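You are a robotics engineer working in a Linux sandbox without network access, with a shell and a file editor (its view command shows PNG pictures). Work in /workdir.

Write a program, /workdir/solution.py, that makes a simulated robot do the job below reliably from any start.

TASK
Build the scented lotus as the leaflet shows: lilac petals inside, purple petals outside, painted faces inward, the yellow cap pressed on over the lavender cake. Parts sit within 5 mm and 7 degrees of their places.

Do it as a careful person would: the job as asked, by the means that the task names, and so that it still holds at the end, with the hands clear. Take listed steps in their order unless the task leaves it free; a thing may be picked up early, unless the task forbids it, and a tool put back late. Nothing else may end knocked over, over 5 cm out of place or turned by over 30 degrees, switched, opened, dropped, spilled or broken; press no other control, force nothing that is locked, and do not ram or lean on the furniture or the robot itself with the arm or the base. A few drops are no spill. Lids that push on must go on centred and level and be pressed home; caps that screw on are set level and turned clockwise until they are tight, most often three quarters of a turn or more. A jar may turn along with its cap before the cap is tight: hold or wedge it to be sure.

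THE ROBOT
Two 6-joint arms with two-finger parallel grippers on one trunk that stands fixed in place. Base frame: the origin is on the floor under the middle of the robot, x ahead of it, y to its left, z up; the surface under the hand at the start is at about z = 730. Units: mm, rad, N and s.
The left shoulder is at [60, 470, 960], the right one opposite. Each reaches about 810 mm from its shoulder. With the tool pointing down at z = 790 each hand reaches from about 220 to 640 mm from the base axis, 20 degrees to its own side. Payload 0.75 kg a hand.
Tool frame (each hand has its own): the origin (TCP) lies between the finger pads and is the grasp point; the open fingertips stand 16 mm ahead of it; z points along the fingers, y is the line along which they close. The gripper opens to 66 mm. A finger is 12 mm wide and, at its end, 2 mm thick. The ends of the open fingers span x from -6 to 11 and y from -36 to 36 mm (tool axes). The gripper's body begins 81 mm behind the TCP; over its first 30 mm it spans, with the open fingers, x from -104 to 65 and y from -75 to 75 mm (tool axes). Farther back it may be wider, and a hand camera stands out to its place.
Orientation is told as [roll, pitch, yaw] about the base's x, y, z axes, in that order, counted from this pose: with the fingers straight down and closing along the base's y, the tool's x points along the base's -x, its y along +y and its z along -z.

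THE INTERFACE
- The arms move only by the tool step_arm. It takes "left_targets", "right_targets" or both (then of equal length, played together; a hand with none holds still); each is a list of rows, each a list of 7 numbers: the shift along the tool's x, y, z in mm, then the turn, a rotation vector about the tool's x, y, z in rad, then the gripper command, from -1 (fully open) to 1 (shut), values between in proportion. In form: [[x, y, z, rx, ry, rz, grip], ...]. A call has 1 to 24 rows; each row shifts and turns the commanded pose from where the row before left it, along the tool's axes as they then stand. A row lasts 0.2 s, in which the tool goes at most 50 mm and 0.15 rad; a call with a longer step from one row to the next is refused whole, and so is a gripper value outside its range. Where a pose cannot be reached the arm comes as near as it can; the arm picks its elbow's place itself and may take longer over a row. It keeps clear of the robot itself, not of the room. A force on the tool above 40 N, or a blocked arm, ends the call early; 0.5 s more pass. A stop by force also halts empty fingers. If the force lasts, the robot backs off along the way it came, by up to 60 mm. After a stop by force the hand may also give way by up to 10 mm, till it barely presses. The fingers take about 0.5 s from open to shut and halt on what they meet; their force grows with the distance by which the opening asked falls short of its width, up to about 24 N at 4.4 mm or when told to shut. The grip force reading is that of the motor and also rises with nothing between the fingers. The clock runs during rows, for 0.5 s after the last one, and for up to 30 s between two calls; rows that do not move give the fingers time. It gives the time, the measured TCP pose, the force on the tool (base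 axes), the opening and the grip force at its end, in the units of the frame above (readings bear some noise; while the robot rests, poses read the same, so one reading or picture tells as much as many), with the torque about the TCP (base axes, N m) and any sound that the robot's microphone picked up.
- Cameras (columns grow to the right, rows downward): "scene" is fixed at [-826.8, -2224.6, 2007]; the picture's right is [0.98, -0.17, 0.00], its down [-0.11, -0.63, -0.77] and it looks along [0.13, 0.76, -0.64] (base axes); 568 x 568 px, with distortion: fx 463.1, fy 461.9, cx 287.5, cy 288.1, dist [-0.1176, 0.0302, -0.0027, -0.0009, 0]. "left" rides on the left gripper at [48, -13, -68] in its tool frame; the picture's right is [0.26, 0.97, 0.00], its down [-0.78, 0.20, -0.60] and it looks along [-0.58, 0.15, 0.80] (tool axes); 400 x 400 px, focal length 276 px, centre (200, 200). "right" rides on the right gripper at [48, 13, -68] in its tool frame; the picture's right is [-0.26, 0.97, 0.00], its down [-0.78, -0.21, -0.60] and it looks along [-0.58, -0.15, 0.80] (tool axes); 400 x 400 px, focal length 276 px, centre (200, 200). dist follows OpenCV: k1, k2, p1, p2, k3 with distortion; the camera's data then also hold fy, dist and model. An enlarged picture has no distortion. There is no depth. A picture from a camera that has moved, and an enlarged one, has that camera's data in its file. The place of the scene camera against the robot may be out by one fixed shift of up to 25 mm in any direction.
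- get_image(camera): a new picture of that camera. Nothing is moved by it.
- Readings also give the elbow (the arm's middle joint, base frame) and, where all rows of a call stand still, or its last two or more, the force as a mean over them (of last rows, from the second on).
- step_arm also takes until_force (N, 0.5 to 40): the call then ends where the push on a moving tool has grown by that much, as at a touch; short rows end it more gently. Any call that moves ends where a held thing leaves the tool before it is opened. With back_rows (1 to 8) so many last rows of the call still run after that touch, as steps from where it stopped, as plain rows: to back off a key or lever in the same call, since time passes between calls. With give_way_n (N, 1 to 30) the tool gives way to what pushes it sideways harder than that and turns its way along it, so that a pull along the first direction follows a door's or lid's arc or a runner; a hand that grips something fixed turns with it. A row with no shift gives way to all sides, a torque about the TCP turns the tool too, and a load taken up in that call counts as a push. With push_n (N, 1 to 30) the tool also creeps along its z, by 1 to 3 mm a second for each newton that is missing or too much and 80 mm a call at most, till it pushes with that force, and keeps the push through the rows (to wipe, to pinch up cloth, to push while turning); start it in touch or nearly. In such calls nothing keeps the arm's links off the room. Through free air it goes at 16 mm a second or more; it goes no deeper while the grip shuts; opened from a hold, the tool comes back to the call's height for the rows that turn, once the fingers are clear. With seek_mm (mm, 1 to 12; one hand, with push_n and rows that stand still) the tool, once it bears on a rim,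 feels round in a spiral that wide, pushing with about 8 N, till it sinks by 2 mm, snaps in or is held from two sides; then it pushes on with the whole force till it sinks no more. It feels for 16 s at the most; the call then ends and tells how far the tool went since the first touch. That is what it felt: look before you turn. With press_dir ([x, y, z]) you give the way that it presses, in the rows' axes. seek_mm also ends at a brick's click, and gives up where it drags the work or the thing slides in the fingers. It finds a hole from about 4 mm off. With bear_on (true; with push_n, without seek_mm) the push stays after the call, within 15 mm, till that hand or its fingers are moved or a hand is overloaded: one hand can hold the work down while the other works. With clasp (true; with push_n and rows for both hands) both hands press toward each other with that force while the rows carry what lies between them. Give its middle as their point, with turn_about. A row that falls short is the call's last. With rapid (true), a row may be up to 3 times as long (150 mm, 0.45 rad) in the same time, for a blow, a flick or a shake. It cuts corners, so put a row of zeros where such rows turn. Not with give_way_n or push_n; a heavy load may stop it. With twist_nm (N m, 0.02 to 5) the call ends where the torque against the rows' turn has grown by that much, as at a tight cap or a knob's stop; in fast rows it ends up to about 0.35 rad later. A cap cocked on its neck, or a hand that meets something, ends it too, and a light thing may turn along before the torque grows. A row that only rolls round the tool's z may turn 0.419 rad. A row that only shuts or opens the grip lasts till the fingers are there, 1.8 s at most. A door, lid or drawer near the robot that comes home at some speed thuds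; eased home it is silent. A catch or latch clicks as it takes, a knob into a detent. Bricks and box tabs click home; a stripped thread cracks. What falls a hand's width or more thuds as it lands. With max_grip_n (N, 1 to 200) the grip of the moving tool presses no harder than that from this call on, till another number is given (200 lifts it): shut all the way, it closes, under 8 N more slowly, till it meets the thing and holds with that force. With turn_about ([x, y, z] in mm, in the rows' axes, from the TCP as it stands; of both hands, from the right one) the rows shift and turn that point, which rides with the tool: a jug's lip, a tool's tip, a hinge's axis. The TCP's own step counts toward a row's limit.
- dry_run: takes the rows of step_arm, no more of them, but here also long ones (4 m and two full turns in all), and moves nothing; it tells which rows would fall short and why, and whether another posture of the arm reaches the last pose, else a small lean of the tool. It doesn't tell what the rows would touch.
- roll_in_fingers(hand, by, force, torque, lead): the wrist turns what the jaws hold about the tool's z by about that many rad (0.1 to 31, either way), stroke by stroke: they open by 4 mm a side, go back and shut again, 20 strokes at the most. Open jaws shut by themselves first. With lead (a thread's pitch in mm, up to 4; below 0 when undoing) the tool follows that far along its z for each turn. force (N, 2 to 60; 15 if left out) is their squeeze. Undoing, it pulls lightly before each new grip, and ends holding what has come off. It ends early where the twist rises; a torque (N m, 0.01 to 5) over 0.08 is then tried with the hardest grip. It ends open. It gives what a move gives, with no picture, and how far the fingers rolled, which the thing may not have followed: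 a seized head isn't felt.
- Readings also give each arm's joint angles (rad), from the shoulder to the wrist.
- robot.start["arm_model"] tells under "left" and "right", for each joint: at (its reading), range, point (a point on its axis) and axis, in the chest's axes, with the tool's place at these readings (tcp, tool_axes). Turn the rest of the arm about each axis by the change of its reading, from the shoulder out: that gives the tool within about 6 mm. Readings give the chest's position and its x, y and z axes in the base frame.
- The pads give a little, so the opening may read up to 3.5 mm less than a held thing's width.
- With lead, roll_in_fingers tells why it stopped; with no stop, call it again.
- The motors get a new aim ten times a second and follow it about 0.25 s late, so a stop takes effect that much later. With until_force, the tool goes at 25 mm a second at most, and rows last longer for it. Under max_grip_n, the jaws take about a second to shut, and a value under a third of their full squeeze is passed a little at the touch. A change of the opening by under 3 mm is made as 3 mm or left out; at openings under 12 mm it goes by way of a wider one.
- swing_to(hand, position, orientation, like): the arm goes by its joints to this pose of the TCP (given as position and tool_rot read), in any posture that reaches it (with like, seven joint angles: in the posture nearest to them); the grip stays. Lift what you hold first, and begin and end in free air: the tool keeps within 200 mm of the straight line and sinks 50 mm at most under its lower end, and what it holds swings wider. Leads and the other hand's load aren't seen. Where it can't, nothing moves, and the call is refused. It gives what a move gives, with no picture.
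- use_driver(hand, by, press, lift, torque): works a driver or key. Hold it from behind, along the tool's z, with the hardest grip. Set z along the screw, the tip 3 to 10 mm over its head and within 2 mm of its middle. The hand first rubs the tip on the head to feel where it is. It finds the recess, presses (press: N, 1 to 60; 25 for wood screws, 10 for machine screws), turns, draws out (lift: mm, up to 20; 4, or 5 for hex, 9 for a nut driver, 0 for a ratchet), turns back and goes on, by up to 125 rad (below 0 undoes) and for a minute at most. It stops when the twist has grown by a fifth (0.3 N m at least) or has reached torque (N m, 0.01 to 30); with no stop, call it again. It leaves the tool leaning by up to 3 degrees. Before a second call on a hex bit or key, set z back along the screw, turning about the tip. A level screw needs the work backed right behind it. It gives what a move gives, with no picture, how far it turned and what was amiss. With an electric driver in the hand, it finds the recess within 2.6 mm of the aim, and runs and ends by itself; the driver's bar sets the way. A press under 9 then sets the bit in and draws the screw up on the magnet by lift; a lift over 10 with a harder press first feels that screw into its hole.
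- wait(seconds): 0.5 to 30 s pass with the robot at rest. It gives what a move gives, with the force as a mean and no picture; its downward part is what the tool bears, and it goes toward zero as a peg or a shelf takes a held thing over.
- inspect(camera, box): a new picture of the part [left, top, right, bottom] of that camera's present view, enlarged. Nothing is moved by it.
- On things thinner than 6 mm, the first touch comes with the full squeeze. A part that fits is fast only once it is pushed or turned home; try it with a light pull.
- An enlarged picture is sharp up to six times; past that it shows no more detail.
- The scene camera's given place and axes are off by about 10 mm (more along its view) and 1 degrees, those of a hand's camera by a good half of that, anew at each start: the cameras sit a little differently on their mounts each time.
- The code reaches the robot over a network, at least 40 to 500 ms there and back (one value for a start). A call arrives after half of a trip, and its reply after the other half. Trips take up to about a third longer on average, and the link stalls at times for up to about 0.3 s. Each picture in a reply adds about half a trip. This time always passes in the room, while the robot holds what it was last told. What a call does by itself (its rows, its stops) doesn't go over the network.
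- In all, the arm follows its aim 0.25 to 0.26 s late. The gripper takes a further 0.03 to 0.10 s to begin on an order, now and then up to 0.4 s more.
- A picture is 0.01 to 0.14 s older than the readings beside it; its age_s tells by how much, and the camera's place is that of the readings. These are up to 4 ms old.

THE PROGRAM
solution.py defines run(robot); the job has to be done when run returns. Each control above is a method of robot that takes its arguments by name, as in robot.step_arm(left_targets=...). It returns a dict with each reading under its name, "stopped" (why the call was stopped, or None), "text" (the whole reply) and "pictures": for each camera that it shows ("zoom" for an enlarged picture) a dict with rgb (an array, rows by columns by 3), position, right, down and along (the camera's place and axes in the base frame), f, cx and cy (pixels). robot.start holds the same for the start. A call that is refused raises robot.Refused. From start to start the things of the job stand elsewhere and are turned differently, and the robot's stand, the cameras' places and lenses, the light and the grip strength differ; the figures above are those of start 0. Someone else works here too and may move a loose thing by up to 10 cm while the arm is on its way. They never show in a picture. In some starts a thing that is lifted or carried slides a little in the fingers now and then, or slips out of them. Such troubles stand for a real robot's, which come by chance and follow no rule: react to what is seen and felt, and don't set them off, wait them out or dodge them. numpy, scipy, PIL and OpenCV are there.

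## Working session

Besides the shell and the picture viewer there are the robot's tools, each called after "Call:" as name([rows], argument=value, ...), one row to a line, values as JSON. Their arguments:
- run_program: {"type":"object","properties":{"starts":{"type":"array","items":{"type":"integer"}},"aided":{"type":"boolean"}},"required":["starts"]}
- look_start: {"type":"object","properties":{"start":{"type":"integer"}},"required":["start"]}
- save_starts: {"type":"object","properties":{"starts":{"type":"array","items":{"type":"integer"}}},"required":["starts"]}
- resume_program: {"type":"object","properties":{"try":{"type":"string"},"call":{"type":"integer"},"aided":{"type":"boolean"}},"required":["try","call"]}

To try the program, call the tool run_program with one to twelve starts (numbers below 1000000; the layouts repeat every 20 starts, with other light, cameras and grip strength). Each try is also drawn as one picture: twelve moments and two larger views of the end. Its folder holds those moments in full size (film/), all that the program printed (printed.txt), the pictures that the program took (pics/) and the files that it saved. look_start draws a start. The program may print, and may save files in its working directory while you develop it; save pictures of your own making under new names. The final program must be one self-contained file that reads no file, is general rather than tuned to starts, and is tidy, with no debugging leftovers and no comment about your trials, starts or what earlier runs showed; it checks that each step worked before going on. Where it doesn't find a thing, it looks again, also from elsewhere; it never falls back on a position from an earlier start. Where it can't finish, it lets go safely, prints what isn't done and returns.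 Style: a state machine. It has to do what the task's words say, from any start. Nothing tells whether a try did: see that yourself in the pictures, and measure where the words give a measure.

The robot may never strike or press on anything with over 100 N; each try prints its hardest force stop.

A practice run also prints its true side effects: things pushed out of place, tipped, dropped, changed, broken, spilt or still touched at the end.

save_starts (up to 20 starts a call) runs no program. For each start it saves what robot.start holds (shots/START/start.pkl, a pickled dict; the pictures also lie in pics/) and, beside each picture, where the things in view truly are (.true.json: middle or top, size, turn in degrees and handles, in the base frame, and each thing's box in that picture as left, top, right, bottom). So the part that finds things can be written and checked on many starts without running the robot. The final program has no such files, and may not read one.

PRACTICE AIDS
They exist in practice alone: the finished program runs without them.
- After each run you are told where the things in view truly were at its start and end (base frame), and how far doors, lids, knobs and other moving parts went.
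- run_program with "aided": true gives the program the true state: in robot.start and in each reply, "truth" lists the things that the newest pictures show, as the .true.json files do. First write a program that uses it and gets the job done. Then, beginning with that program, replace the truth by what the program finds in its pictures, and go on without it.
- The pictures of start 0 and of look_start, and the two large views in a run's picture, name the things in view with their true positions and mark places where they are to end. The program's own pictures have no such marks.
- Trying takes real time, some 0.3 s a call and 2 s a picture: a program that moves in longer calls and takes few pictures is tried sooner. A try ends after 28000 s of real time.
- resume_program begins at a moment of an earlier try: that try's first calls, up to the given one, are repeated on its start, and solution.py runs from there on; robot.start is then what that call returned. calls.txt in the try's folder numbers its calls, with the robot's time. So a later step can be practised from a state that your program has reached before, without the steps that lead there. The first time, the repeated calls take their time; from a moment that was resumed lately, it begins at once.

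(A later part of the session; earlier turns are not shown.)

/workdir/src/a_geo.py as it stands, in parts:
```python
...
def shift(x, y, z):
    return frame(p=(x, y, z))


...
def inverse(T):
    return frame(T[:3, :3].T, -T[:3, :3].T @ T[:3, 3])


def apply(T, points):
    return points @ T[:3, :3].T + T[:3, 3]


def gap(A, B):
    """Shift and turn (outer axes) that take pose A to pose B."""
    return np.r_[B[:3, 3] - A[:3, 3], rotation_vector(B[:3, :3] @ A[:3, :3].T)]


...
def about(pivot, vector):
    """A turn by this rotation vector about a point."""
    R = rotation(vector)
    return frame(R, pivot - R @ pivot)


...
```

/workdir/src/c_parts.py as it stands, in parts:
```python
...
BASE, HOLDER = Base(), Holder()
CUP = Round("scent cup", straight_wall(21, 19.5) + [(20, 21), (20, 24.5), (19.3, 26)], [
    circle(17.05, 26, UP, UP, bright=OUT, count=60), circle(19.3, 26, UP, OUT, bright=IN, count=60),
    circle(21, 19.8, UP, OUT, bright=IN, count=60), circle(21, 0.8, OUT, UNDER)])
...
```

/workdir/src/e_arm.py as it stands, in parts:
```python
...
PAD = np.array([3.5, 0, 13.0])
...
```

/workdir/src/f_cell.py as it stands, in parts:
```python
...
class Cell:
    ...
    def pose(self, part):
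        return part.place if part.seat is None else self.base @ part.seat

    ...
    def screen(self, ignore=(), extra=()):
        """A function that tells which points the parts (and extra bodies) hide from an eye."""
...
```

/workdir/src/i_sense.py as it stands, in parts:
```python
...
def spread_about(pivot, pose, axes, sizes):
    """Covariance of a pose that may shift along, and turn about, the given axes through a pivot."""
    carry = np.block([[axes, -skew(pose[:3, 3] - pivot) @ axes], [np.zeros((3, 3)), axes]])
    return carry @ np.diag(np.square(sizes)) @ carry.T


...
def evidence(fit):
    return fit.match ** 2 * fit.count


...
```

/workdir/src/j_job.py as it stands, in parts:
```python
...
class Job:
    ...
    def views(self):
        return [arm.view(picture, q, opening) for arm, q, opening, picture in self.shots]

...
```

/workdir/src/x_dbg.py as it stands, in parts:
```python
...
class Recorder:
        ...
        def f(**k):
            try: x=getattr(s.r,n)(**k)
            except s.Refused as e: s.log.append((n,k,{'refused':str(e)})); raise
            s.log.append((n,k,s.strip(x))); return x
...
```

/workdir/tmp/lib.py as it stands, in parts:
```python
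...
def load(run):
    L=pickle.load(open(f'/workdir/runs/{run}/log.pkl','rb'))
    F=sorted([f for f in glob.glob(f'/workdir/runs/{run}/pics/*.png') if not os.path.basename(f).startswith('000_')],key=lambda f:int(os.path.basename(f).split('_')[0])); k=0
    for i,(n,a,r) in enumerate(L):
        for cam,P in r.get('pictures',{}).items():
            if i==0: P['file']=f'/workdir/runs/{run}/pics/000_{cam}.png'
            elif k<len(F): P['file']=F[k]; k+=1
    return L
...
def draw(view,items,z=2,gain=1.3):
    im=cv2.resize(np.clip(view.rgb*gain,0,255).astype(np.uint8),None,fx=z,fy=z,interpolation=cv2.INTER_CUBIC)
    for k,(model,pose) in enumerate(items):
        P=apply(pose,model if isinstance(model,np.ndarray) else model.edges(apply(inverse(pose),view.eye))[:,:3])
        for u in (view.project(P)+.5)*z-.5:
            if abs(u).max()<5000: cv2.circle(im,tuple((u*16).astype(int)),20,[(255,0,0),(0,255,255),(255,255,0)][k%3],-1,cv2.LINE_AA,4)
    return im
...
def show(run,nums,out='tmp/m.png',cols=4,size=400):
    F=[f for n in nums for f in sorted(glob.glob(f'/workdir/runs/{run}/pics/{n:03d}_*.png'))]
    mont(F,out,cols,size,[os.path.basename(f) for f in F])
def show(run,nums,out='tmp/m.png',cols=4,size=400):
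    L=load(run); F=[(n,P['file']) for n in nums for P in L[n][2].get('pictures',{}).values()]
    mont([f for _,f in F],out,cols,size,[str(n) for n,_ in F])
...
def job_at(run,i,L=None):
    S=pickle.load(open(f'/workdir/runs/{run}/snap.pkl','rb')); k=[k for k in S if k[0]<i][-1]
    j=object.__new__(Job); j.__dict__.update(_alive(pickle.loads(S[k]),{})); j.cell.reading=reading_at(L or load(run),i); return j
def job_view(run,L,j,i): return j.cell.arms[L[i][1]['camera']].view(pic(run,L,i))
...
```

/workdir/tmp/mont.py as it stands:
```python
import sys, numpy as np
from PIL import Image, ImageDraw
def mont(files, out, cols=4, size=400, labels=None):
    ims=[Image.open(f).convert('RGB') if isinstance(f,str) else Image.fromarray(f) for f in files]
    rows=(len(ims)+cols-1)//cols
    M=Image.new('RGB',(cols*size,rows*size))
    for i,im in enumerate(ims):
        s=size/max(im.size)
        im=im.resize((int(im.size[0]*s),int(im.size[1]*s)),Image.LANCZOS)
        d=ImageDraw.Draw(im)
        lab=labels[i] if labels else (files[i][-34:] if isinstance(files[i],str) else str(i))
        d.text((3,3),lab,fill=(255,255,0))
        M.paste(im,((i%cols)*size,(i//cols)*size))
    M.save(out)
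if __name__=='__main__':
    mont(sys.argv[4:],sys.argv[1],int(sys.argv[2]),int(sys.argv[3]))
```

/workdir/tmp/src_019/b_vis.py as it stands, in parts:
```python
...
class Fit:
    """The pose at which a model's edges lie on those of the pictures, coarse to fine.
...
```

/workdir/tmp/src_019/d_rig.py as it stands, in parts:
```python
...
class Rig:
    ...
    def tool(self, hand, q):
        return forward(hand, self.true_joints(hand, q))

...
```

```bash
cd /workdir && sed -n 42,140p runs/022_start14/trace.txt | cut -c1-200
```

```text
97 held 0.61 354 [ 0.5  0.1 -1.2  0.9  0.6 -0.4]
97 base left 0.75 569 [ 0.1 -0.3 -1.3  0.1  0.1 -0. ]
97 offset [-0.6  2.3 27.8] [-0.2 -0.8  0.2]
97 == enter scent cup t=198
98 lower 15.10 0.00 [-0.1  0.6 14.6] [ 2.5 -1.   2.7] 40.00 None
98 mouth [-0.1  0.6 14.6]
99 lower 3.60 0.00 [-0.2 -1.6  4.5] [ 1.5 -1.3  2.6] 40.00 None
99 == press scent cup t=202
100 lower -2 0 [-0.  -0.9 -0.5] [-2.2  1.7  4.9] 40.00 None
101 lower -2 4 [ 0.  -1.1 -0.7] [-10.6   7.    8.5] 40.00 None
103 held 0.65 288 [ 0.2  0.1 -0.2 -0.7 -0.2  0.3]
103 base left 0.75 536 [-0.1 -0.6 -1.9  0.1  0.1 -0. ]
103 pressed [ 0.2 -0.3 -0. ] [-0.8  0.  57. ]
103 == release scent cup t=205
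106 == choose scent cup t=211
106 == check scent cup t=211
111 base left 0.70 1173 [ 0.6  0.8 -0.1 -0.1 -0.1  0.1]
111 seated scent cup 0.81 442 [ 0.4 -0.1 -0.9  0.8  0.7  0. ]
111 == choose scent cup t=216
111 == examine lavender cake t=216
119 posture (0.71 0.77 282 [-1.  -0.1 -0. ]) (0.71 0.77 284 [-1.  -0.1 -0. ]) (0.70 0.77 284 [-1.  -0.1 -0. ]) (0.70 0.76 287 [1.  0.1 0. ]) (0.71 0.76 284 [1.  0.1 0. ]) (0.69 0.76 285 [1.  0.1 0. ])
119 examined [728.  378.  744.2] [1.  0.1 0. ] [724.6 377.  747.7]
119 == plan lavender cake t=230
119 == make_room lavender cake t=230
119 == approach lilac petal t=230
124 loose 0.77 182 [-3.3 -1.8  0.9 -0.7  2.5 -1. ] [645.5 406.  809.7]
124 == take lilac petal t=245
128 grip 2.90 31.30
129 == carry lilac petal t=257
131 == align lilac petal t=265
133 held 0.73 244 [-0.5  0.3  1.1 -0.1  0.2 -0.7]
133 base left 0.70 840 [-0.5  0.4 -0.8  0.2  0.1 -0.1]
133 offset [-2.7 -0.3 36.5] [ 0.5 -0.4 -0.6]
133 == enter lilac petal t=265
134 lower 24.50 0.00 [-3.2  0.1 24.4] [4.9 5.4 4.5] 2.90 None
136 mouth [-1.5 -1.3 25.4]
137 lower 13.00 0.00 [-4.2 -0.7 17.3] [ 4.1  6.5 13.2] 2.90 None
137 == press lilac petal t=272
138 lower -2 0 [-10.6 -10.6  15.6] [ 6.9  8.  27.1] 3.60 None
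139 lower -2 4 [-6.9  2.2 -2.1] [-7.4 -1.4  2.7] 3.00 None
140 lower -2 8 [-5.3  5.8 -4.9] [-6.7  1.   5.5] 3.10 None
140 == release lilac petal t=277
143 == choose lilac petal t=283
143 == examine lavender cake t=283
151 posture (0.75 0.77 286 [1.  0.1 0. ]) (0.75 0.77 282 [-1.  -0.1 -0. ]) (0.75 0.77 285 [1.  0.1 0. ]) (0.74 0.78 284 [-1.  -0.1 -0. ]) (0.73 0.77 280 [-1.  -0.1 -0. ]) (0.72 0.77 284 [1.  0.1 0.1])
151 examined [726.9 377.  744.8] [1.  0.1 0. ] [724.5 375.8 747.7]
151 == plan lavender cake t=295
151 grasp left [0.9 0.  0.5] 0.00 20.00 8.30 38.00 [412.2 -55.7 754.7]
151 == approach lavender cake t=295
156 loose 0.76 306 [-1.  -0.5  1.1  0.  -0.2  0.5] [725.9 376.7 746. ]
156 == take lavender cake t=305
158 grip 29.60 5.30
159 == carry lavender cake t=314
161 == align lavender cake t=323
163 held 0.70 209 [-0.1 -0.1  1.2 -0.   2.9 -0.1]
163 offset [-33.5  -0.9   2.7] [-2.   1.8 -0.7]
163 == set_down lavender cake t=323
164 lower -1.50 0.00 [ 0.3  1.9 -1.2] [-3.2 -6.9 -0.5] 29.60 None
164 == release lavender cake t=326
167 == choose lavender cake t=331
167 == examine lavender cake t=331
176 posture (0.77 0.80 276 [ 0.7  0.7 -0. ]) (0.77 0.80 276 [ 0.7  0.7 -0. ]) (0.77 0.79 275 [-0.7 -0.7  0. ]) (0.77 0.79 276 [-0.7 -0.7  0. ]) (0.65 0.77 287 [-0.6 -0.7  0.4]) (0.63 0.75 295 [ 0.6  0
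176 examined [403.9 -68.1 754.3] [-0.7 -0.7  0. ] [402.9 -68.2 754.3]
176 == plan lavender cake t=351
176 grasp right [-0.7  0.  -0.7] 320.02 250.02 6.67 48 [561.6  33.7 769.7]
176 == approach lavender cake t=351
183 loose 0.84 308 [-2.8  0.1  1.1 -0.   0.  -0.4] [401.  -67.9 755.4]
183 == take lavender cake t=369
187 grip 29.80 2.70
188 == carry lavender cake t=380
190 == align lavender cake t=391
192 held 0.76 216 [1.4 0.2 1.1 0.5 1.2 0.4]
192 base right 0.71 733 [ 0.1  0.3 -0.3  0.1  0.2  0. ]
192 offset [ 0.5 -0.1 32.7] [-1.3 -0.7  0.5]
192 == enter lavender cake t=391
193 lower 24.50 0.00 [ 2.8 -1.1 24.9] [-8.3 -6.7  2.4] 29.80 None
195 mouth [ 0.4  1.  25.3]
196 lower 13.00 0.00 [-0.5 -0.1 11. ] [3.2 2.1 2.3] 29.80 None
196 == press lavender cake t=398
197 lower -0.50 0 [0.4 0.8 0.3] [-11.1  -8.3   2.7] 29.80 None
197 == release lavender cake t=400
200 == choose lavender cake t=406
200 == check lavender cake t=406
206 base right 0.71 1065 [-0.5 -0.8 -0.9 -0.1 -0.   0.1]
206 seated lavender cake 0.73 196 [-0.7  0.2  3.   0.1  0.8 -0. ]
206 == choose lavender cake t=417
206 == examine yellow cap t=417
214 posture (0.81 0.88 219 [-0.  0.  1.]) (0.81 0.88 222 [-0.  0.  1.]) (0.80 0.88 219 [-0.  0.  1.]) (0.80 0.88 220 [-0.  0.  1.]) (0.80 0.88 222 [0. 0. 1.]) (0.68 0.88 203 [-0.2 -0.1  1. ])
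214 examined [ 586.5 -135.8  752.1] [-0.  0.  1.] [ 585.9 -135.6  750.4]
214 == plan yellow cap t=430
214 grasp right [ 0.6  0.  -0.8] 350.03 40.00 3.49 66 [561.2  33.1 783.7]
214 == approach yellow cap t=430
218 loose 0.82 244 [-0.   0.6  0.8 -0.5 -1.1 -0. ] [ 586.2 -135.   752.9]
218 == take yellow cap t=439
221 grip 45.50 17.30
222 == carry yellow cap t=449
223 == align yellow cap t=454
225 held 0.76 192 [ 0.5  0.  -0.1  0.1 -0.1 -0.1]
225 base right 0.74 449 [-0.   1.6 -0.6  0.1 -0.1  0.1]
```

View /workdir/runs/022_start14/film.png

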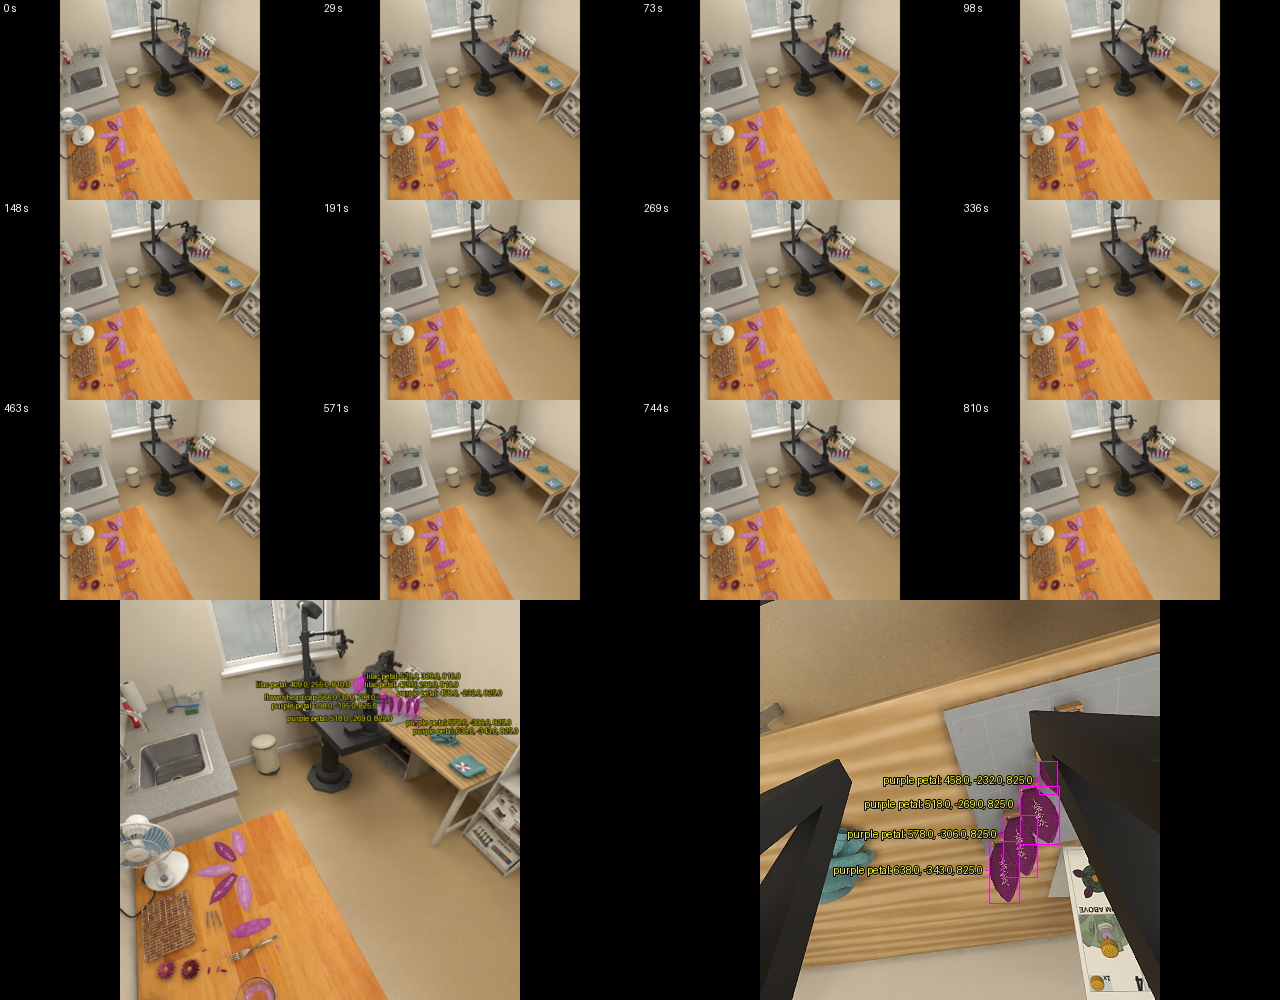

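```bash
cd /workdir && grep -B3 -A1 SETBACK runs/022_start112/trace.txt | cut -c1-200; for r in 111 112; do echo; grep -E "mouth|lower 13|lower -2 8|seated|back_off" runs/022_start$r/trace.txt | cut -c1-90 | awk '{$1="";print}' | tail -n +10 | paste - - - - | cut -c1-260; done
```

```text
75 base left 0.80 578 [ 0.1  0.5 -1.1  0.2  0.2 -0. ]
75 pressed [ 0.5 -5.5  6. ] [-9.  30.  47.6]
75 == back_off scent cup t=147
76 SETBACK the left arm cannot reach along its line
76 == recover scent cup t=152
--
93 == plan scent cup t=187
93 grasp left [ 0.2  0.  -1. ] 100.01 290.02 1.61 60 [466.9  34.4 764.6]
93 == approach scent cup t=187
95 SETBACK the left arm finds no free way
95 == recover scent cup t=194
--
105 == plan scent cup t=213
105 grasp left [ 0.2  0.  -1. ] 100.01 290.02 1.39 60 [466.9  34.4 764.6]
105 == approach scent cup t=213
107 SETBACK the left arm finds no free way
107 == recover scent cup t=220
--
117 == plan scent cup t=240
117 grasp left [ 0.2  0.  -1. ] 100.01 290.02 1.54 60 [466.9  34.4 764.6]
117 == approach scent cup t=240
119 SETBACK the left arm finds no free way
119 == recover scent cup t=246
--
165 grasp left [ 0.2  0.  -1. ] 330.02 310.02 0.10 48 [466.3  35.3 770.6]
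165 == approach lavender cake t=331
170 loose 0.11 302 [-6.2  1.9  3.8 -0.   0.4 -0. ] [491.3 234.9 758.8]
170 SETBACK the lavender cake is not where it was
170 == recover lavender cake t=344

 lower 13.00 0.00 [-2. 0.5 13.8] [ 4.2 -0.2 3.7] 3.10 None	 lower -2 8 [-1. 0.1 -0.7] [-7. 1.4 14.8] 3.00 None	 seated lilac petal 0.79 218 [-0.6 -0.1 -1.4 0. 2.7 0.5]	 mouth [-0. -0.3 24.1]
 lower 13.00 0.00 [ 1.1 -0.6 12.4] [ 0.3 -0.4 2.9] 3.00 None	 lower -2 8 [-1.2 0.3 -0.7] [-2.1 -0. 16.1] 3.10 None	 seated lilac petal 0.81 230 [-0. -0.3 1.6 0.1 3.3 0.5]	 mouth [-0.3 -0.9 23.6]
 lower 13.00 0.00 [-0.5 -0.6 13.3] [-3. 1.3 2.1] 3.00 None	 lower -2 8 [-3. -0.5 2.4] [-3.3 -0.9 19. ] 3.20 None	 seated lilac petal 0.80 226 [-0.2 -0.4 0.6 0.2 3.1 0.4]	 mouth [-0.7 -1. 23.3]
 lower 13.00 0.00 [ 1.1 -0.5 12. ] [-1.1 0.9 2.6] 3.00 None	 lower -2 8 [ 0.6 0.2 -1. ] [ 6.9 -0.3 10.3] 3.00 None	 seated lilac petal 0.80 218 [-0.6 -0. -2. -0.1 2.5 0.3]	 mouth [ 0.1 0.1 23.8]
 lower 13.00 0.00 [-0.1 -0.5 12.7] [0.3 0.6 2.4] 3.00 None	 lower -2 8 [ 0. 0.9 -0.8] [-2.6 -0.7 13.6] 3.00 None	 seated lilac petal 0.79 218 [-0.6 -0.1 -2. -0. 2.4 0.4]	 mouth [-0.8 -0.1 23.6]
 lower 13.00 0.00 [-0.4 -0.7 10.7] [ 6.9 -5.8 6.5] 3.00 None	 lower -2 8 [-0.4 0.6 -1.5] [ 5.5 -6.1 14.5] 3.00 None	 seated purple petal 0.69 284 [-0.2 0.8 1.6 1.9 1.3 -2.2]	 mouth [ 0.3 0.9 23.4]
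 lower 13.00 0.00 [ 0.3 -0.5 11.1] [ 6.3 -5.3 6.1] 3.00 None	 lower -2 8 [ 0.6 -0.4 -2.6] [ 3.3 -0.5 -0.3] 3.10 None	 seated purple petal 0.68 282 [-0.3 0.5 0.8 1.3 1.8 -2. ]	 mouth [-0.7 0.3 25.2]
 lower 13.00 0.00 [-0.6 0.6 12.9] [ 6.2 -4.6 5.6] 3.00 None	 lower -2 8 [-0.4 -0.8 -2.6] [ 7. -5.6 13.1] 3.00 None	 seated purple petal 0.71 284 [ 0. 0.4 1.1 0.6 1.8 -1.3]	 mouth [ 0.1 -0.3 23.8]
 lower 13.00 0.00 [ 1.8 0.2 10.7] [ 6.1 -6.1 5. ] 3.00 None	 lower -2 8 [-1.2 0.2 -0.4] [-5.4 4.4 17.6] 3.10 None	 seated purple petal 0.69 282 [-0.1 0.7 1.1 1.5 1.6 -2. ]	 mouth [-2.2 1. 25.6]
 lower 13.00 0.00 [-10.3 6.2 24.3] [ 6.9 -5.1 20.9] 3.90 None	 == back_off purple petal t=1260	 mouth [-1.2 0.1 24.3]	 lower 13.00 0.00 [-0.8 0.2 10.9] [ 5.9 -5.1 5.3] 3.00 None
 lower -2 8 [ 1.7 -0. -6.3] [-8.5 7.5 -6. ] 3.10 None	 seated purple petal 0.67 284 [-0. 0.4 2. 1.2 1.2 -2.2]	 seated yellow cap 0.81 214 [-0.5 -0.5 0.4 -0. -0.1 -0. ]	 seated lilac petal 0.68 228 [-0.1 -0.4 -1.5 -0.2 2.5 0.1]
 seated lilac petal 0.83 148 [-0.3 0.4 12.1 2.8 3.6 1.4]	 seated lilac petal 0.79 188 [-0.2 -0.5 -0.7 -1.2 2.7 -1.1]	 seated lilac petal 0.70 198 [-0.3 0. 0.9 -0.9 1.5 1.3]	 seated lilac petal 0.81 224 [-1. 0.5 0.1 0.1 2.5 -0.6]
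 seated purple petal 0.67 284 [ 0.1 0.1 1. -0.9 1.4 1.6]	 seated purple petal 0.77 218 [-0.1 -0.1 -0.1 -0. 1.6 0.7]	 seated purple petal 0.73 152 [-1. 0.2 1.5 -0.3 4.6 0.3]	 seated purple petal 0.64 294 [-0. -0.3 3. 0.3 2.3 1.9]
 seated purple petal 0.81 194 [-0.3 0.1 -0.6 0.1 2.9 0.7]	 seated lilac petal 0.79 108 [-0. -0. -0.2 -0.3 2.9 1. ]		

 mouth [ 0.1 1.3 12.7]	 == back_off yellow cap t=495	 mouth [ 0.2 0.3 10.6]	 seated yellow cap 0.83 234 [ 1.2 0.5 0.3 1.2 -0.6 0. ]
 mouth [-0.1 -1.1 24.6]	 lower 13.00 0.00 [ 0.3 0.3 13. ] [ 5.5 -2. 3.2] 2.90 None	 lower -2 8 [ 0.4 1.3 -5.2] [-8.9 3.2 -3.6] 2.90 None	 seated lilac petal 0.79 228 [-0.1 0. 0.8 -0. 3.3 0.4]
 mouth [ 0.1 0.1 24.2]	 lower 13.00 0.00 [-0.9 0.8 13.4] [ 5.6 -1.4 3.1] 2.90 None	 lower -2 8 [ 0.3 1.5 -4.2] [ 0.1 1.7 -4.4] 2.90 None	 seated lilac petal 0.79 226 [-0.3 -0.2 -0.1 -0. 3. 0.3]
 mouth [-0.1 -1.2 25.1]	 lower 13.00 0.00 [ 0.7 -0.1 14.2] [-1.7 -1.3 3.3] 2.90 None	 lower -2 8 [-0.4 1. -2.9] [ 8. -0.4 10. ] 2.90 None	 seated lilac petal 0.80 228 [-0.1 -0.1 0.7 0. 3.2 0.5]
 mouth [-0.3 0.1 25.8]	 lower 13.00 0.00 [ 0.7 0.2 12.6] [0.2 0.1 3. ] 2.90 None	 lower -2 8 [ 1.3 0.4 -3.6] [-5.6 4.2 -3.9] 3.10 None	 seated lilac petal 0.78 226 [-0.3 -0.3 0.1 -0.1 3.1 0.2]
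 mouth [ 0.8 -1.1 26.2]	 lower 13.00 0.00 [ 2.5 1.3 13.2] [ 0.9 -0.4 4.4] 2.90 None	 lower -2 8 [ 0.4 1.5 -4.6] [4.4 0.1 4.4] 3.10 None	 seated lilac petal 0.79 218 [-0.5 -0. -1.3 -0.2 2.6 0. ]
 mouth [-1.9 0. 25. ]	 lower 13.00 0.00 [-1.3 -0.7 13.5] [ 4.5 -3.8 4.9] 2.90 None	 lower -2 8 [-1.3 0.1 -0.1] [ 4.7 -5.7 14.3] 2.90 None	 seated purple petal 0.71 284 [-0.2 0.4 1.3 1.5 1.6 -1.9]
 mouth [-0.6 0.9 25.5]	 lower 13.00 0.00 [-0.9 0.3 14.1] [ 5.1 -4.6 5.6] 2.90 None	 lower -2 8 [-1.9 -0.2 0.4] [ 6.1 -5.3 18.2] 3.10 None	 seated purple petal 0.70 284 [-0.2 0.5 1.4 1.6 1.5 -1.9]
 mouth [-1.4 -1.3 25.3]	 lower 13.00 0.00 [-0.4 -1. 12.7] [ 5.5 -3.6 5.3] 2.90 None	 lower -2 8 [-4.1 0.3 0.5] [ 6.7 -6.8 17.4] 3.10 None	 seated purple petal 0.71 278 [ 0. 0.2 0.3 1. 1.9 -1.7]
 mouth [ 0. -0.8 24.7]	 lower 13.00 0.00 [-1.3 0.1 12.9] [ 4.2 -3.4 4.4] 2.90 None	 lower -2 8 [-0.9 0.5 0.2] [-4.2 2. 17.3] 2.90 None	 seated purple petal 0.71 290 [-0.3 0.5 2.6 2.4 1.1 -2.3]
 mouth [-0.2 0. 24.7]	 lower 13.00 0.00 [-0.8 -0.2 13.3] [ 4.2 -4.1 5.4] 2.90 None	 lower -2 8 [ 1.6 -2. -3.1] [-4.1 4.7 -5.7] 2.90 None	 seated purple petal 0.71 290 [-0.2 0.4 2.8 2.9 0.9 -2.5]
 seated yellow cap 0.82 186 [ 0.4 -0. 1.1 0.1 -0.3 -0. ]	 seated lilac petal 0.71 240 [ 0.1 -0.5 0.3 0.6 1.5 1.8]	 seated lilac petal 0.86 132 [-0.3 0. -0.1 0.1 3. -0.3]	 seated lilac petal 0.68 190 [-0.4 -0.3 -0.9 -1.1 2.8 -1.1]
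 seated lilac petal 0.75 210 [ 0.2 0.1 -0. -0.9 1.8 0.4]	 seated lilac petal 0.81 244 [-1.1 0.5 3.5 -0.3 -0. -2. ]	 seated purple petal 0.67 300 [-0.1 -0.4 4.3 2.3 1.2 1.4]	 seated purple petal 0.68 282 [ 0.3 0.9 0.6 -0.7 1.6 1.5]
 seated purple petal 0.74 167 [-0.9 0.9 1.7 0.2 4.4 -0.2]	 seated purple petal 0.82 194 [-0.4 0.3 0.1 0.2 2.1 0. ]	 seated purple petal 0.79 234 [-0.2 0.4 -0.8 1. 4.2 -0.3]	 seated lilac petal 0.71 204 [-1. 0.7 -0.4 0.4 2.3 -5.5]
 seated purple petal 0.69 308 [-0.5 -0.5 9.1 -0.5 1.1 2. ]	 seated purple petal 0.84 192 [-0.3 -0.5 -0.9 -0.1 4. 0. ]		
```

```bash
cd /workdir && sed -n 12,125p runs/022_start112/trace.txt | grep -v "== " | cut -c1-170
```

```text
45 parts (sce [481. 461. 743.] 0) (lav [497. 234. 741.] 0) (yel [ 451. -187.  741.] 0) (lil [423. 334. 743.] 2) (lil [365. 297. 744.] 1) (lil [304. 261. 746.] 3) (lil [54
53 posture (0.85 0.25 552 [0.  0.3 1. ]) (0.85 0.25 549 [0.  0.3 0.9]) (0.85 0.25 556 [0.  0.3 0.9]) (0.85 0.25 551 [0.  0.3 0.9]) (0.84 0.25 555 [0.  0.4 0.9]) (0.81 0.2
53 examined [481.2 456.  748.7] [0.  0.3 1. ] [478.7 459.2 769.9]
53 grasp left [ 0.2  0.  -1. ] 100.01 290.02 1.26 60 [465.6  34.7 764.6]
59 loose 0.80 522 [-0.1 -0.1 -1.9 -0.9 -2.5  0.8] [480.5 456.1 746.7]
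63 grip 40.70 14.20
68 held 0.69 403 [ 0.2  0.4 -1.   0.4 -0.6 -0.1]
68 base left 0.78 737 [ 1.2 -0.8 -0.7  0.1  0.1  0.1]
68 offset [-2.9  1.9 27. ] [ 0.8 -0.2  0.2]
69 lower 15.10 0.00 [-0.4  2.2 15.4] [-6.1  7.8  1.8] 40.70 None
70 mouth [-0.8 -1.  15.7]
71 lower 3.60 0.00 [0.9 0.1 6. ] [ 0.8 -3.   5.6] 40.50 None
72 lower -2 0 [ 1.  -1.7  3.2] [ 1.3 -2.1  5. ] 40.30 None
73 lower -2 4 [ 1.6 -1.5  2.6] [-6.9  6.5  7.2] 40.30 None
75 held 0.53 338 [ 2.2 -0.8  0.6  0.2  2.1 -0. ]
75 held again 0.56 497 [ -3.6  -2.1  -2.3   2.2 -32.3  -0.7]
75 base left 0.80 578 [ 0.1  0.5 -1.1  0.2  0.2 -0. ]
75 pressed [ 0.5 -5.5  6. ] [-9.  30.  47.6]
76 SETBACK the left arm cannot reach along its line
93 posture (0.85 0.25 546 [0.  0.3 0.9]) (0.85 0.25 548 [0.  0.4 0.9]) (0.85 0.25 548 [0.  0.4 0.9]) (0.85 0.25 548 [0.  0.4 0.9]) (0.85 0.25 552 [0.  0.4 0.9]) (0.85 0.2
93 examined [483.4 452.8 747.6] [0.  0.3 0.9] [482.3 452.6 764.6]
93 grasp left [ 0.2  0.  -1. ] 100.01 290.02 1.61 60 [466.9  34.4 764.6]
95 SETBACK the left arm finds no free way
105 posture (0.85 0.25 546 [0.  0.4 0.9]) (0.85 0.25 547 [0.  0.4 0.9]) (0.85 0.25 545 [0.  0.4 0.9]) (0.85 0.25 549 [0.  0.4 0.9]) (0.85 0.25 548 [0.  0.4 0.9]) (0.85 0.
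105 examined [484.1 452.8 749. ] [0.  0.4 0.9] [481.8 453.6 765.9]
105 grasp left [ 0.2  0.  -1. ] 100.01 290.02 1.39 60 [466.9  34.4 764.6]
107 SETBACK the left arm finds no free way
117 posture (0.86 0.29 548 [0.  0.4 0.9]) (0.86 0.29 549 [0.  0.4 0.9]) (0.86 0.29 547 [0.  0.4 0.9]) (0.86 0.29 547 [0.  0.4 0.9]) (0.85 0.29 548 [0.  0.4 0.9]) (0.85 0.
117 examined [484.3 452.8 749.2] [0.  0.4 0.9] [482.4 454.1 765.6]
117 grasp left [ 0.2  0.  -1. ] 100.01 290.02 1.54 60 [466.9  34.4 764.6]
119 SETBACK the left arm finds no free way
129 posture (0.84 0.25 546 [0.  0.4 0.9]) (0.84 0.25 545 [0.  0.4 0.9]) (0.84 0.25 546 [0.  0.4 0.9]) (0.84 0.26 550 [0.  0.4 0.9]) (0.84 0.25 545 [0.  0.4 0.9]) (0.84 0.
129 examined [483.5 452.7 748.1] [0.  0.4 0.9] [480.  455.6 766.9]
129 grasp left [ 0.3  0.  -0.9] 100.01 290.02 1.77 60 [466.9  34.4 764.6]
135 loose 0.80 510 [ 0.5  1.3 -0.6  1.5 -1.7  0.7] [483.6 453.7 747.7]
137 grip 39.90 14.00
142 held 0.68 381 [ 0.7  0.6 -1.3  0.2  0.5  0.1]
142 base left 0.78 672 [-0.4 -0.8 -0.3  0.1  0.1 -0.1]
142 offset [-2.9  2.6 25.1] [-0.5 -0.7  0.2]
143 lower 15.10 0.00 [-3.   1.2 12.9] [-1.3  1.6  1.4] 39.90 None
145 mouth [ 0.5 -0.7 16.7]
146 lower 3.60 0.00 [1.  1.  6.4] [-4.   3.8  6.6] 39.90 None
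147 lower -2 0 [ 0.5 -1.5 -1. ] [-8.7  8.9  4.2] 39.90 None
148 lower -2 4 [ 0.9 -1.2 -0.5] [ 9.  -9.7  0.3] 39.90 None
150 held 0.70 317 [-0.1  0.3  0.2 -0.7 -0.1  0.3]
150 base left 0.79 612 [ 0.5 -0.1 -0.4 -0.   0.   0.1]
150 pressed [ 0.8 -1.3 -0.6] [-0.7  0.4 57. ]
158 base left 0.71 1189 [-0.7  1.8 -0.7  0.1 -0.   0.1]
158 seated scent cup 0.80 438 [ 0.1 -0.4 -1.2  0.7  0.7 -0. ]
165 posture (0.79 0.80 312 [-0. -0.  1.]) (0.79 0.80 312 [-0. -0.  1.]) (0.79 0.80 313 [-0. -0.  1.]) (0.79 0.80 312 [-0. -0.  1.]) (0.79 0.80 314 [ 0. -0.  1.]) (0.79 0.
165 examined [497.3 233.  754.9] [-0. -0.  1.] [496.4 233.3 754.9]
165 grasp left [ 0.2  0.  -1. ] 330.02 310.02 0.10 48 [466.3  35.3 770.6]
170 loose 0.11 302 [-6.2  1.9  3.8 -0.   0.4 -0. ] [491.3 234.9 758.8]
170 SETBACK the lavender cake is not where it was
181 found lavender cake (0.83 [439.  190.6 755. ])
181 parts (lav [439. 191. 740.] 0) (yel [ 451. -187.  741.] 0) (lil [423. 334. 743.] 2) (lil [365. 297. 744.] 1) (lil [304. 261. 746.] 3) (lil [545. 411. 744.] 6) (lil [4
189 posture (0.80 0.80 312 [-0.  0.  1.]) (0.79 0.81 312 [-0.  0.  1.]) (0.79 0.81 312 [-0. -0.  1.]) (0.79 0.81 312 [-0. -0.  1.]) (0.80 0.80 311 [-0. -0.  1.]) (0.79 0.
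189 examined [439.9 189.9 755.4] [-0.  0.  1.] [439.5 189.8 755.6]
189 grasp left [ 0.2  0.  -1. ] 290.02 310.02 0.15 48 [466.3  35.3 770.6]
195 loose 0.79 302 [-1.8 -0.1  0.8  0.3 -0.   0. ] [438.1 189.8 756.2]
```

```bash
cd /workdir && python3 -c "
exec(open('tmp/lib.py').read())
show('022_start112',[67,68,74,75,141,142,149,150],size=400)"
```

```text
(no output)
```

View /workdir/tmp/m.png

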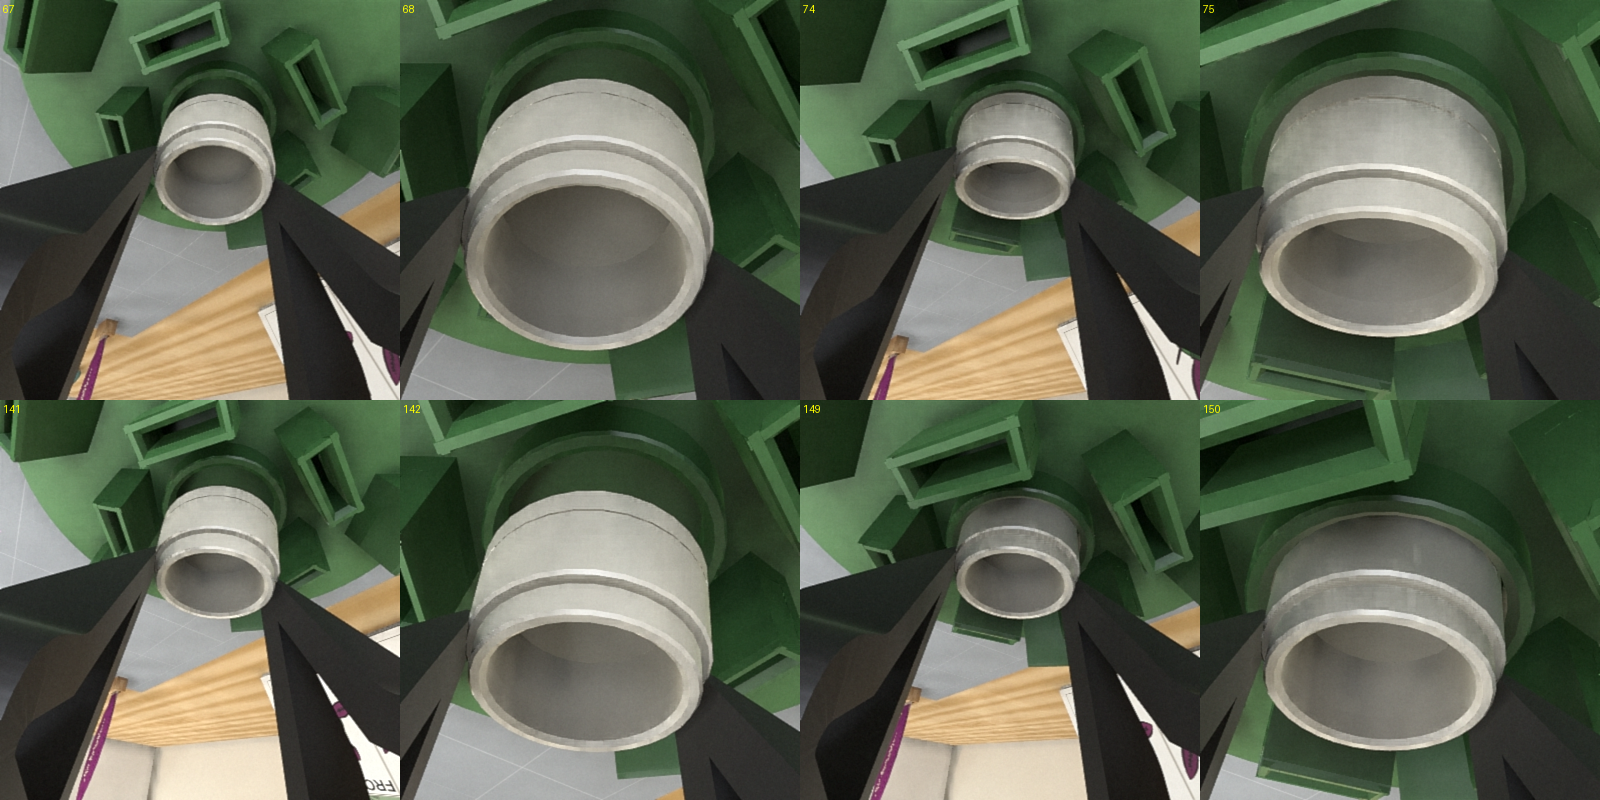

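```bash
cd /workdir && cat > tmp/h1.py <<'E'
exec(open('tmp/lib.py').read())
run='022_start112'; L=load(run); j=job_at(run,75,L); views=[job_view(run,L,j,i) for i in (74,75)]
arm=j.arm; tool=arm.pose; hidden=j.cell.screen(extra=[(BASE,j.goal.base)]); held=j.held; model=CUP
sizes=[2, 0.4, 2.5, 0.02, 0.05, 0.02]; R=[]
for across,along,twist in product((0,-5,5),(0,6),(0,-.1,.1,-0.2,0.2,-.3,.3,-0.4,0.4,-0.65,0.65)):
    guess = tool @ shift(across, 0, along) @ about(PAD, twist * Y) @ held
    spread = spread_about(apply(tool, PAD), guess, tool[:3, :3], sizes)
    fit = Fit(views[:1], model, guess, spread, [3, 2, 1.5, 1, 0.7], hidden, 4)
    fit= Fit(views, model, fit.pose, spread, [1, 0.7, 0.5, 0.3, 0.3], hidden, 4); R.append((fit,across,along,twist))
R.sort(key=lambda r:-r[0].match)
for f,*a in R[:14]: print(a,round(f.match,2),f.count,round(evidence(f)),gap(held,inverse(tool)@f.pose)*[1,1,1,57,57,57])
b=max(R,key=lambda r:evidence(r[0]))[0]
cv2.imwrite('tmp/m.png',np.hstack([draw(views[1],[(CUP,R[0][0].pose)]),draw(views[1],[(CUP,b.pose)])])[...,::-1])
E
python3 tmp/h1.py
```

```text
[0, 0, 0.65] 0.65 325 137 [ 4.11 -0.76 -1.87  1.31 13.87 -0.65]
[0, 6, 0.4] 0.65 326 138 [ 4.01 -0.73 -1.76  1.38 13.76 -0.45]
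[0, 0, 0.4] 0.65 326 137 [ 4.04 -0.74 -1.8   1.36 13.78 -0.51]
[5, 0, 0.3] 0.65 325 137 [ 4.05 -0.75 -1.81  1.36 13.78 -0.53]
[5, 0, 0.4] 0.65 325 137 [ 4.07 -0.76 -1.84  1.35 13.81 -0.56]
[0, 0, 0.3] 0.65 326 137 [ 4.01 -0.73 -1.77  1.38 13.74 -0.45]
[-5, 0, 0.3] 0.65 330 138 [ 3.95 -0.69 -1.7   1.37 13.69 -0.31]
[0, 0, 0.1] 0.65 329 137 [ 3.93 -0.68 -1.68  1.38 13.66 -0.31]
[0, 6, 0.3] 0.65 330 138 [ 3.97 -0.7  -1.72  1.36 13.71 -0.4 ]
[0, 0, 0.2] 0.65 329 137 [ 3.97 -0.71 -1.73  1.39 13.7  -0.38]
[-5, 0, 0.4] 0.64 329 137 [ 3.99 -0.71 -1.75  1.38 13.73 -0.38]
[-5, 6, 0.4] 0.64 326 135 [ 3.89 -0.66 -1.62  1.34 13.65 -0.4 ]
[0, 6, 0.2] 0.64 326 135 [ 3.84 -0.63 -1.55  1.34 13.59 -0.37]
[-5, 0, 0.2] 0.64 326 133 [ 3.77 -0.58 -1.47  1.32 13.54 -0.29]
```

View /workdir/tmp/m.png

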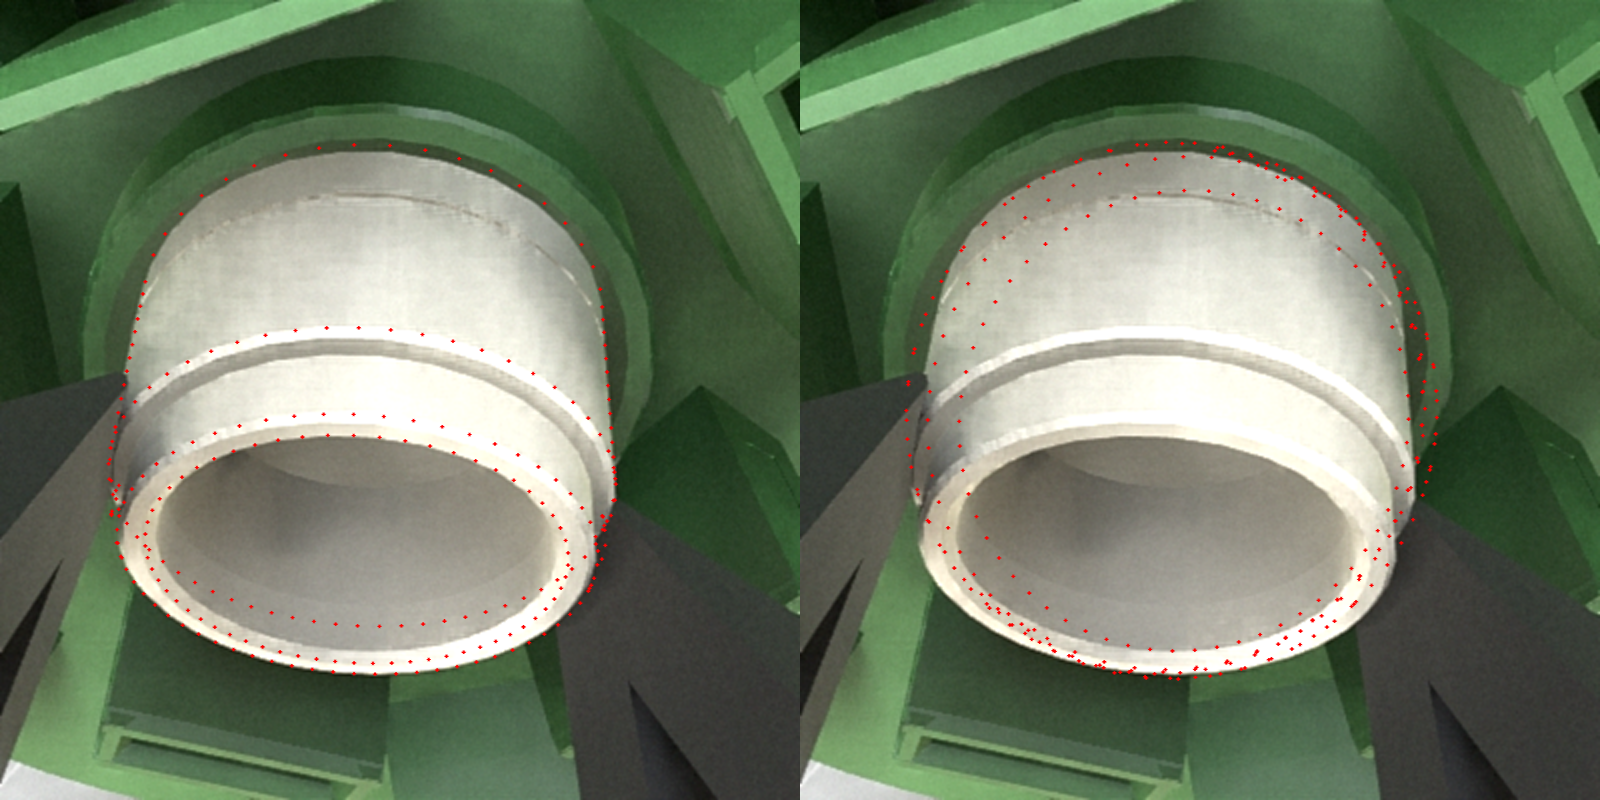

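```bash
cd /workdir && cat > tmp/h2.py <<'E'
exec(open('tmp/lib.py').read())
import re
# collect zoom views of the cup with poses
D=[]
for run in sorted(os.listdir('runs')):
    if not run.startswith('022'): continue
    L=load(run); lines=open(f'runs/{run}/trace.txt').read().split('\n'); cur=''
    for l in lines:
        m=re.match(r'(\d+) == (\w+) (.*) t=',l)
        if m: cur=m.group(3); st=m.group(2)
        m=re.match(r'(\d+) (held|loose|seated) ',l)
        if m and 'cup' in cur and 'again' not in l and st!='press':
            i=int(m.group(1)); j=job_at(run,i,L); v=job_view(run,L,j,i)
            if m.group(2)=='held': pose=j.arm.pose@j.held
            elif m.group(2)=='loose': pose=j.part.place
            else: continue
            f=Fit([job_view(run,L,j,i-1),v],CUP,pose,[4,4,4,.05,.05,.01],[3,2,1,.7,.5,.3],None,4)
            D.append((v,f.pose)); print(run,i,m.group(2),round(f.match,2))
pickle.dump([(v.__dict__,p) for v,p in D],open('tmp/cupviews.pkl','wb'))
# unwrap profile: for each view, image sampled along the wall facing the camera
ims=[cv2.resize(np.clip(v.rgb,0,255).astype(np.uint8),None,fx=1.3,fy=1.3,interpolation=cv2.INTER_CUBIC) for v,p in D[:6]]
cv2.imwrite('tmp/m.png',np.vstack([np.hstack(ims[:3]),np.hstack(ims[3:6])])[...,::-1])
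E
python3 tmp/h2.py
```

```text
022_start109 63 loose 0.72
022_start109 71 held 0.68
022_start111 61 loose 0.74
022_start111 68 held 0.7
022_start112 59 loose 0.7
022_start112 68 held 0.69
022_start112 135 loose 0.69
022_start112 142 held 0.68
022_start14 60 loose 0.7
022_start14 90 loose 0.68
022_start14 97 held 0.61
```

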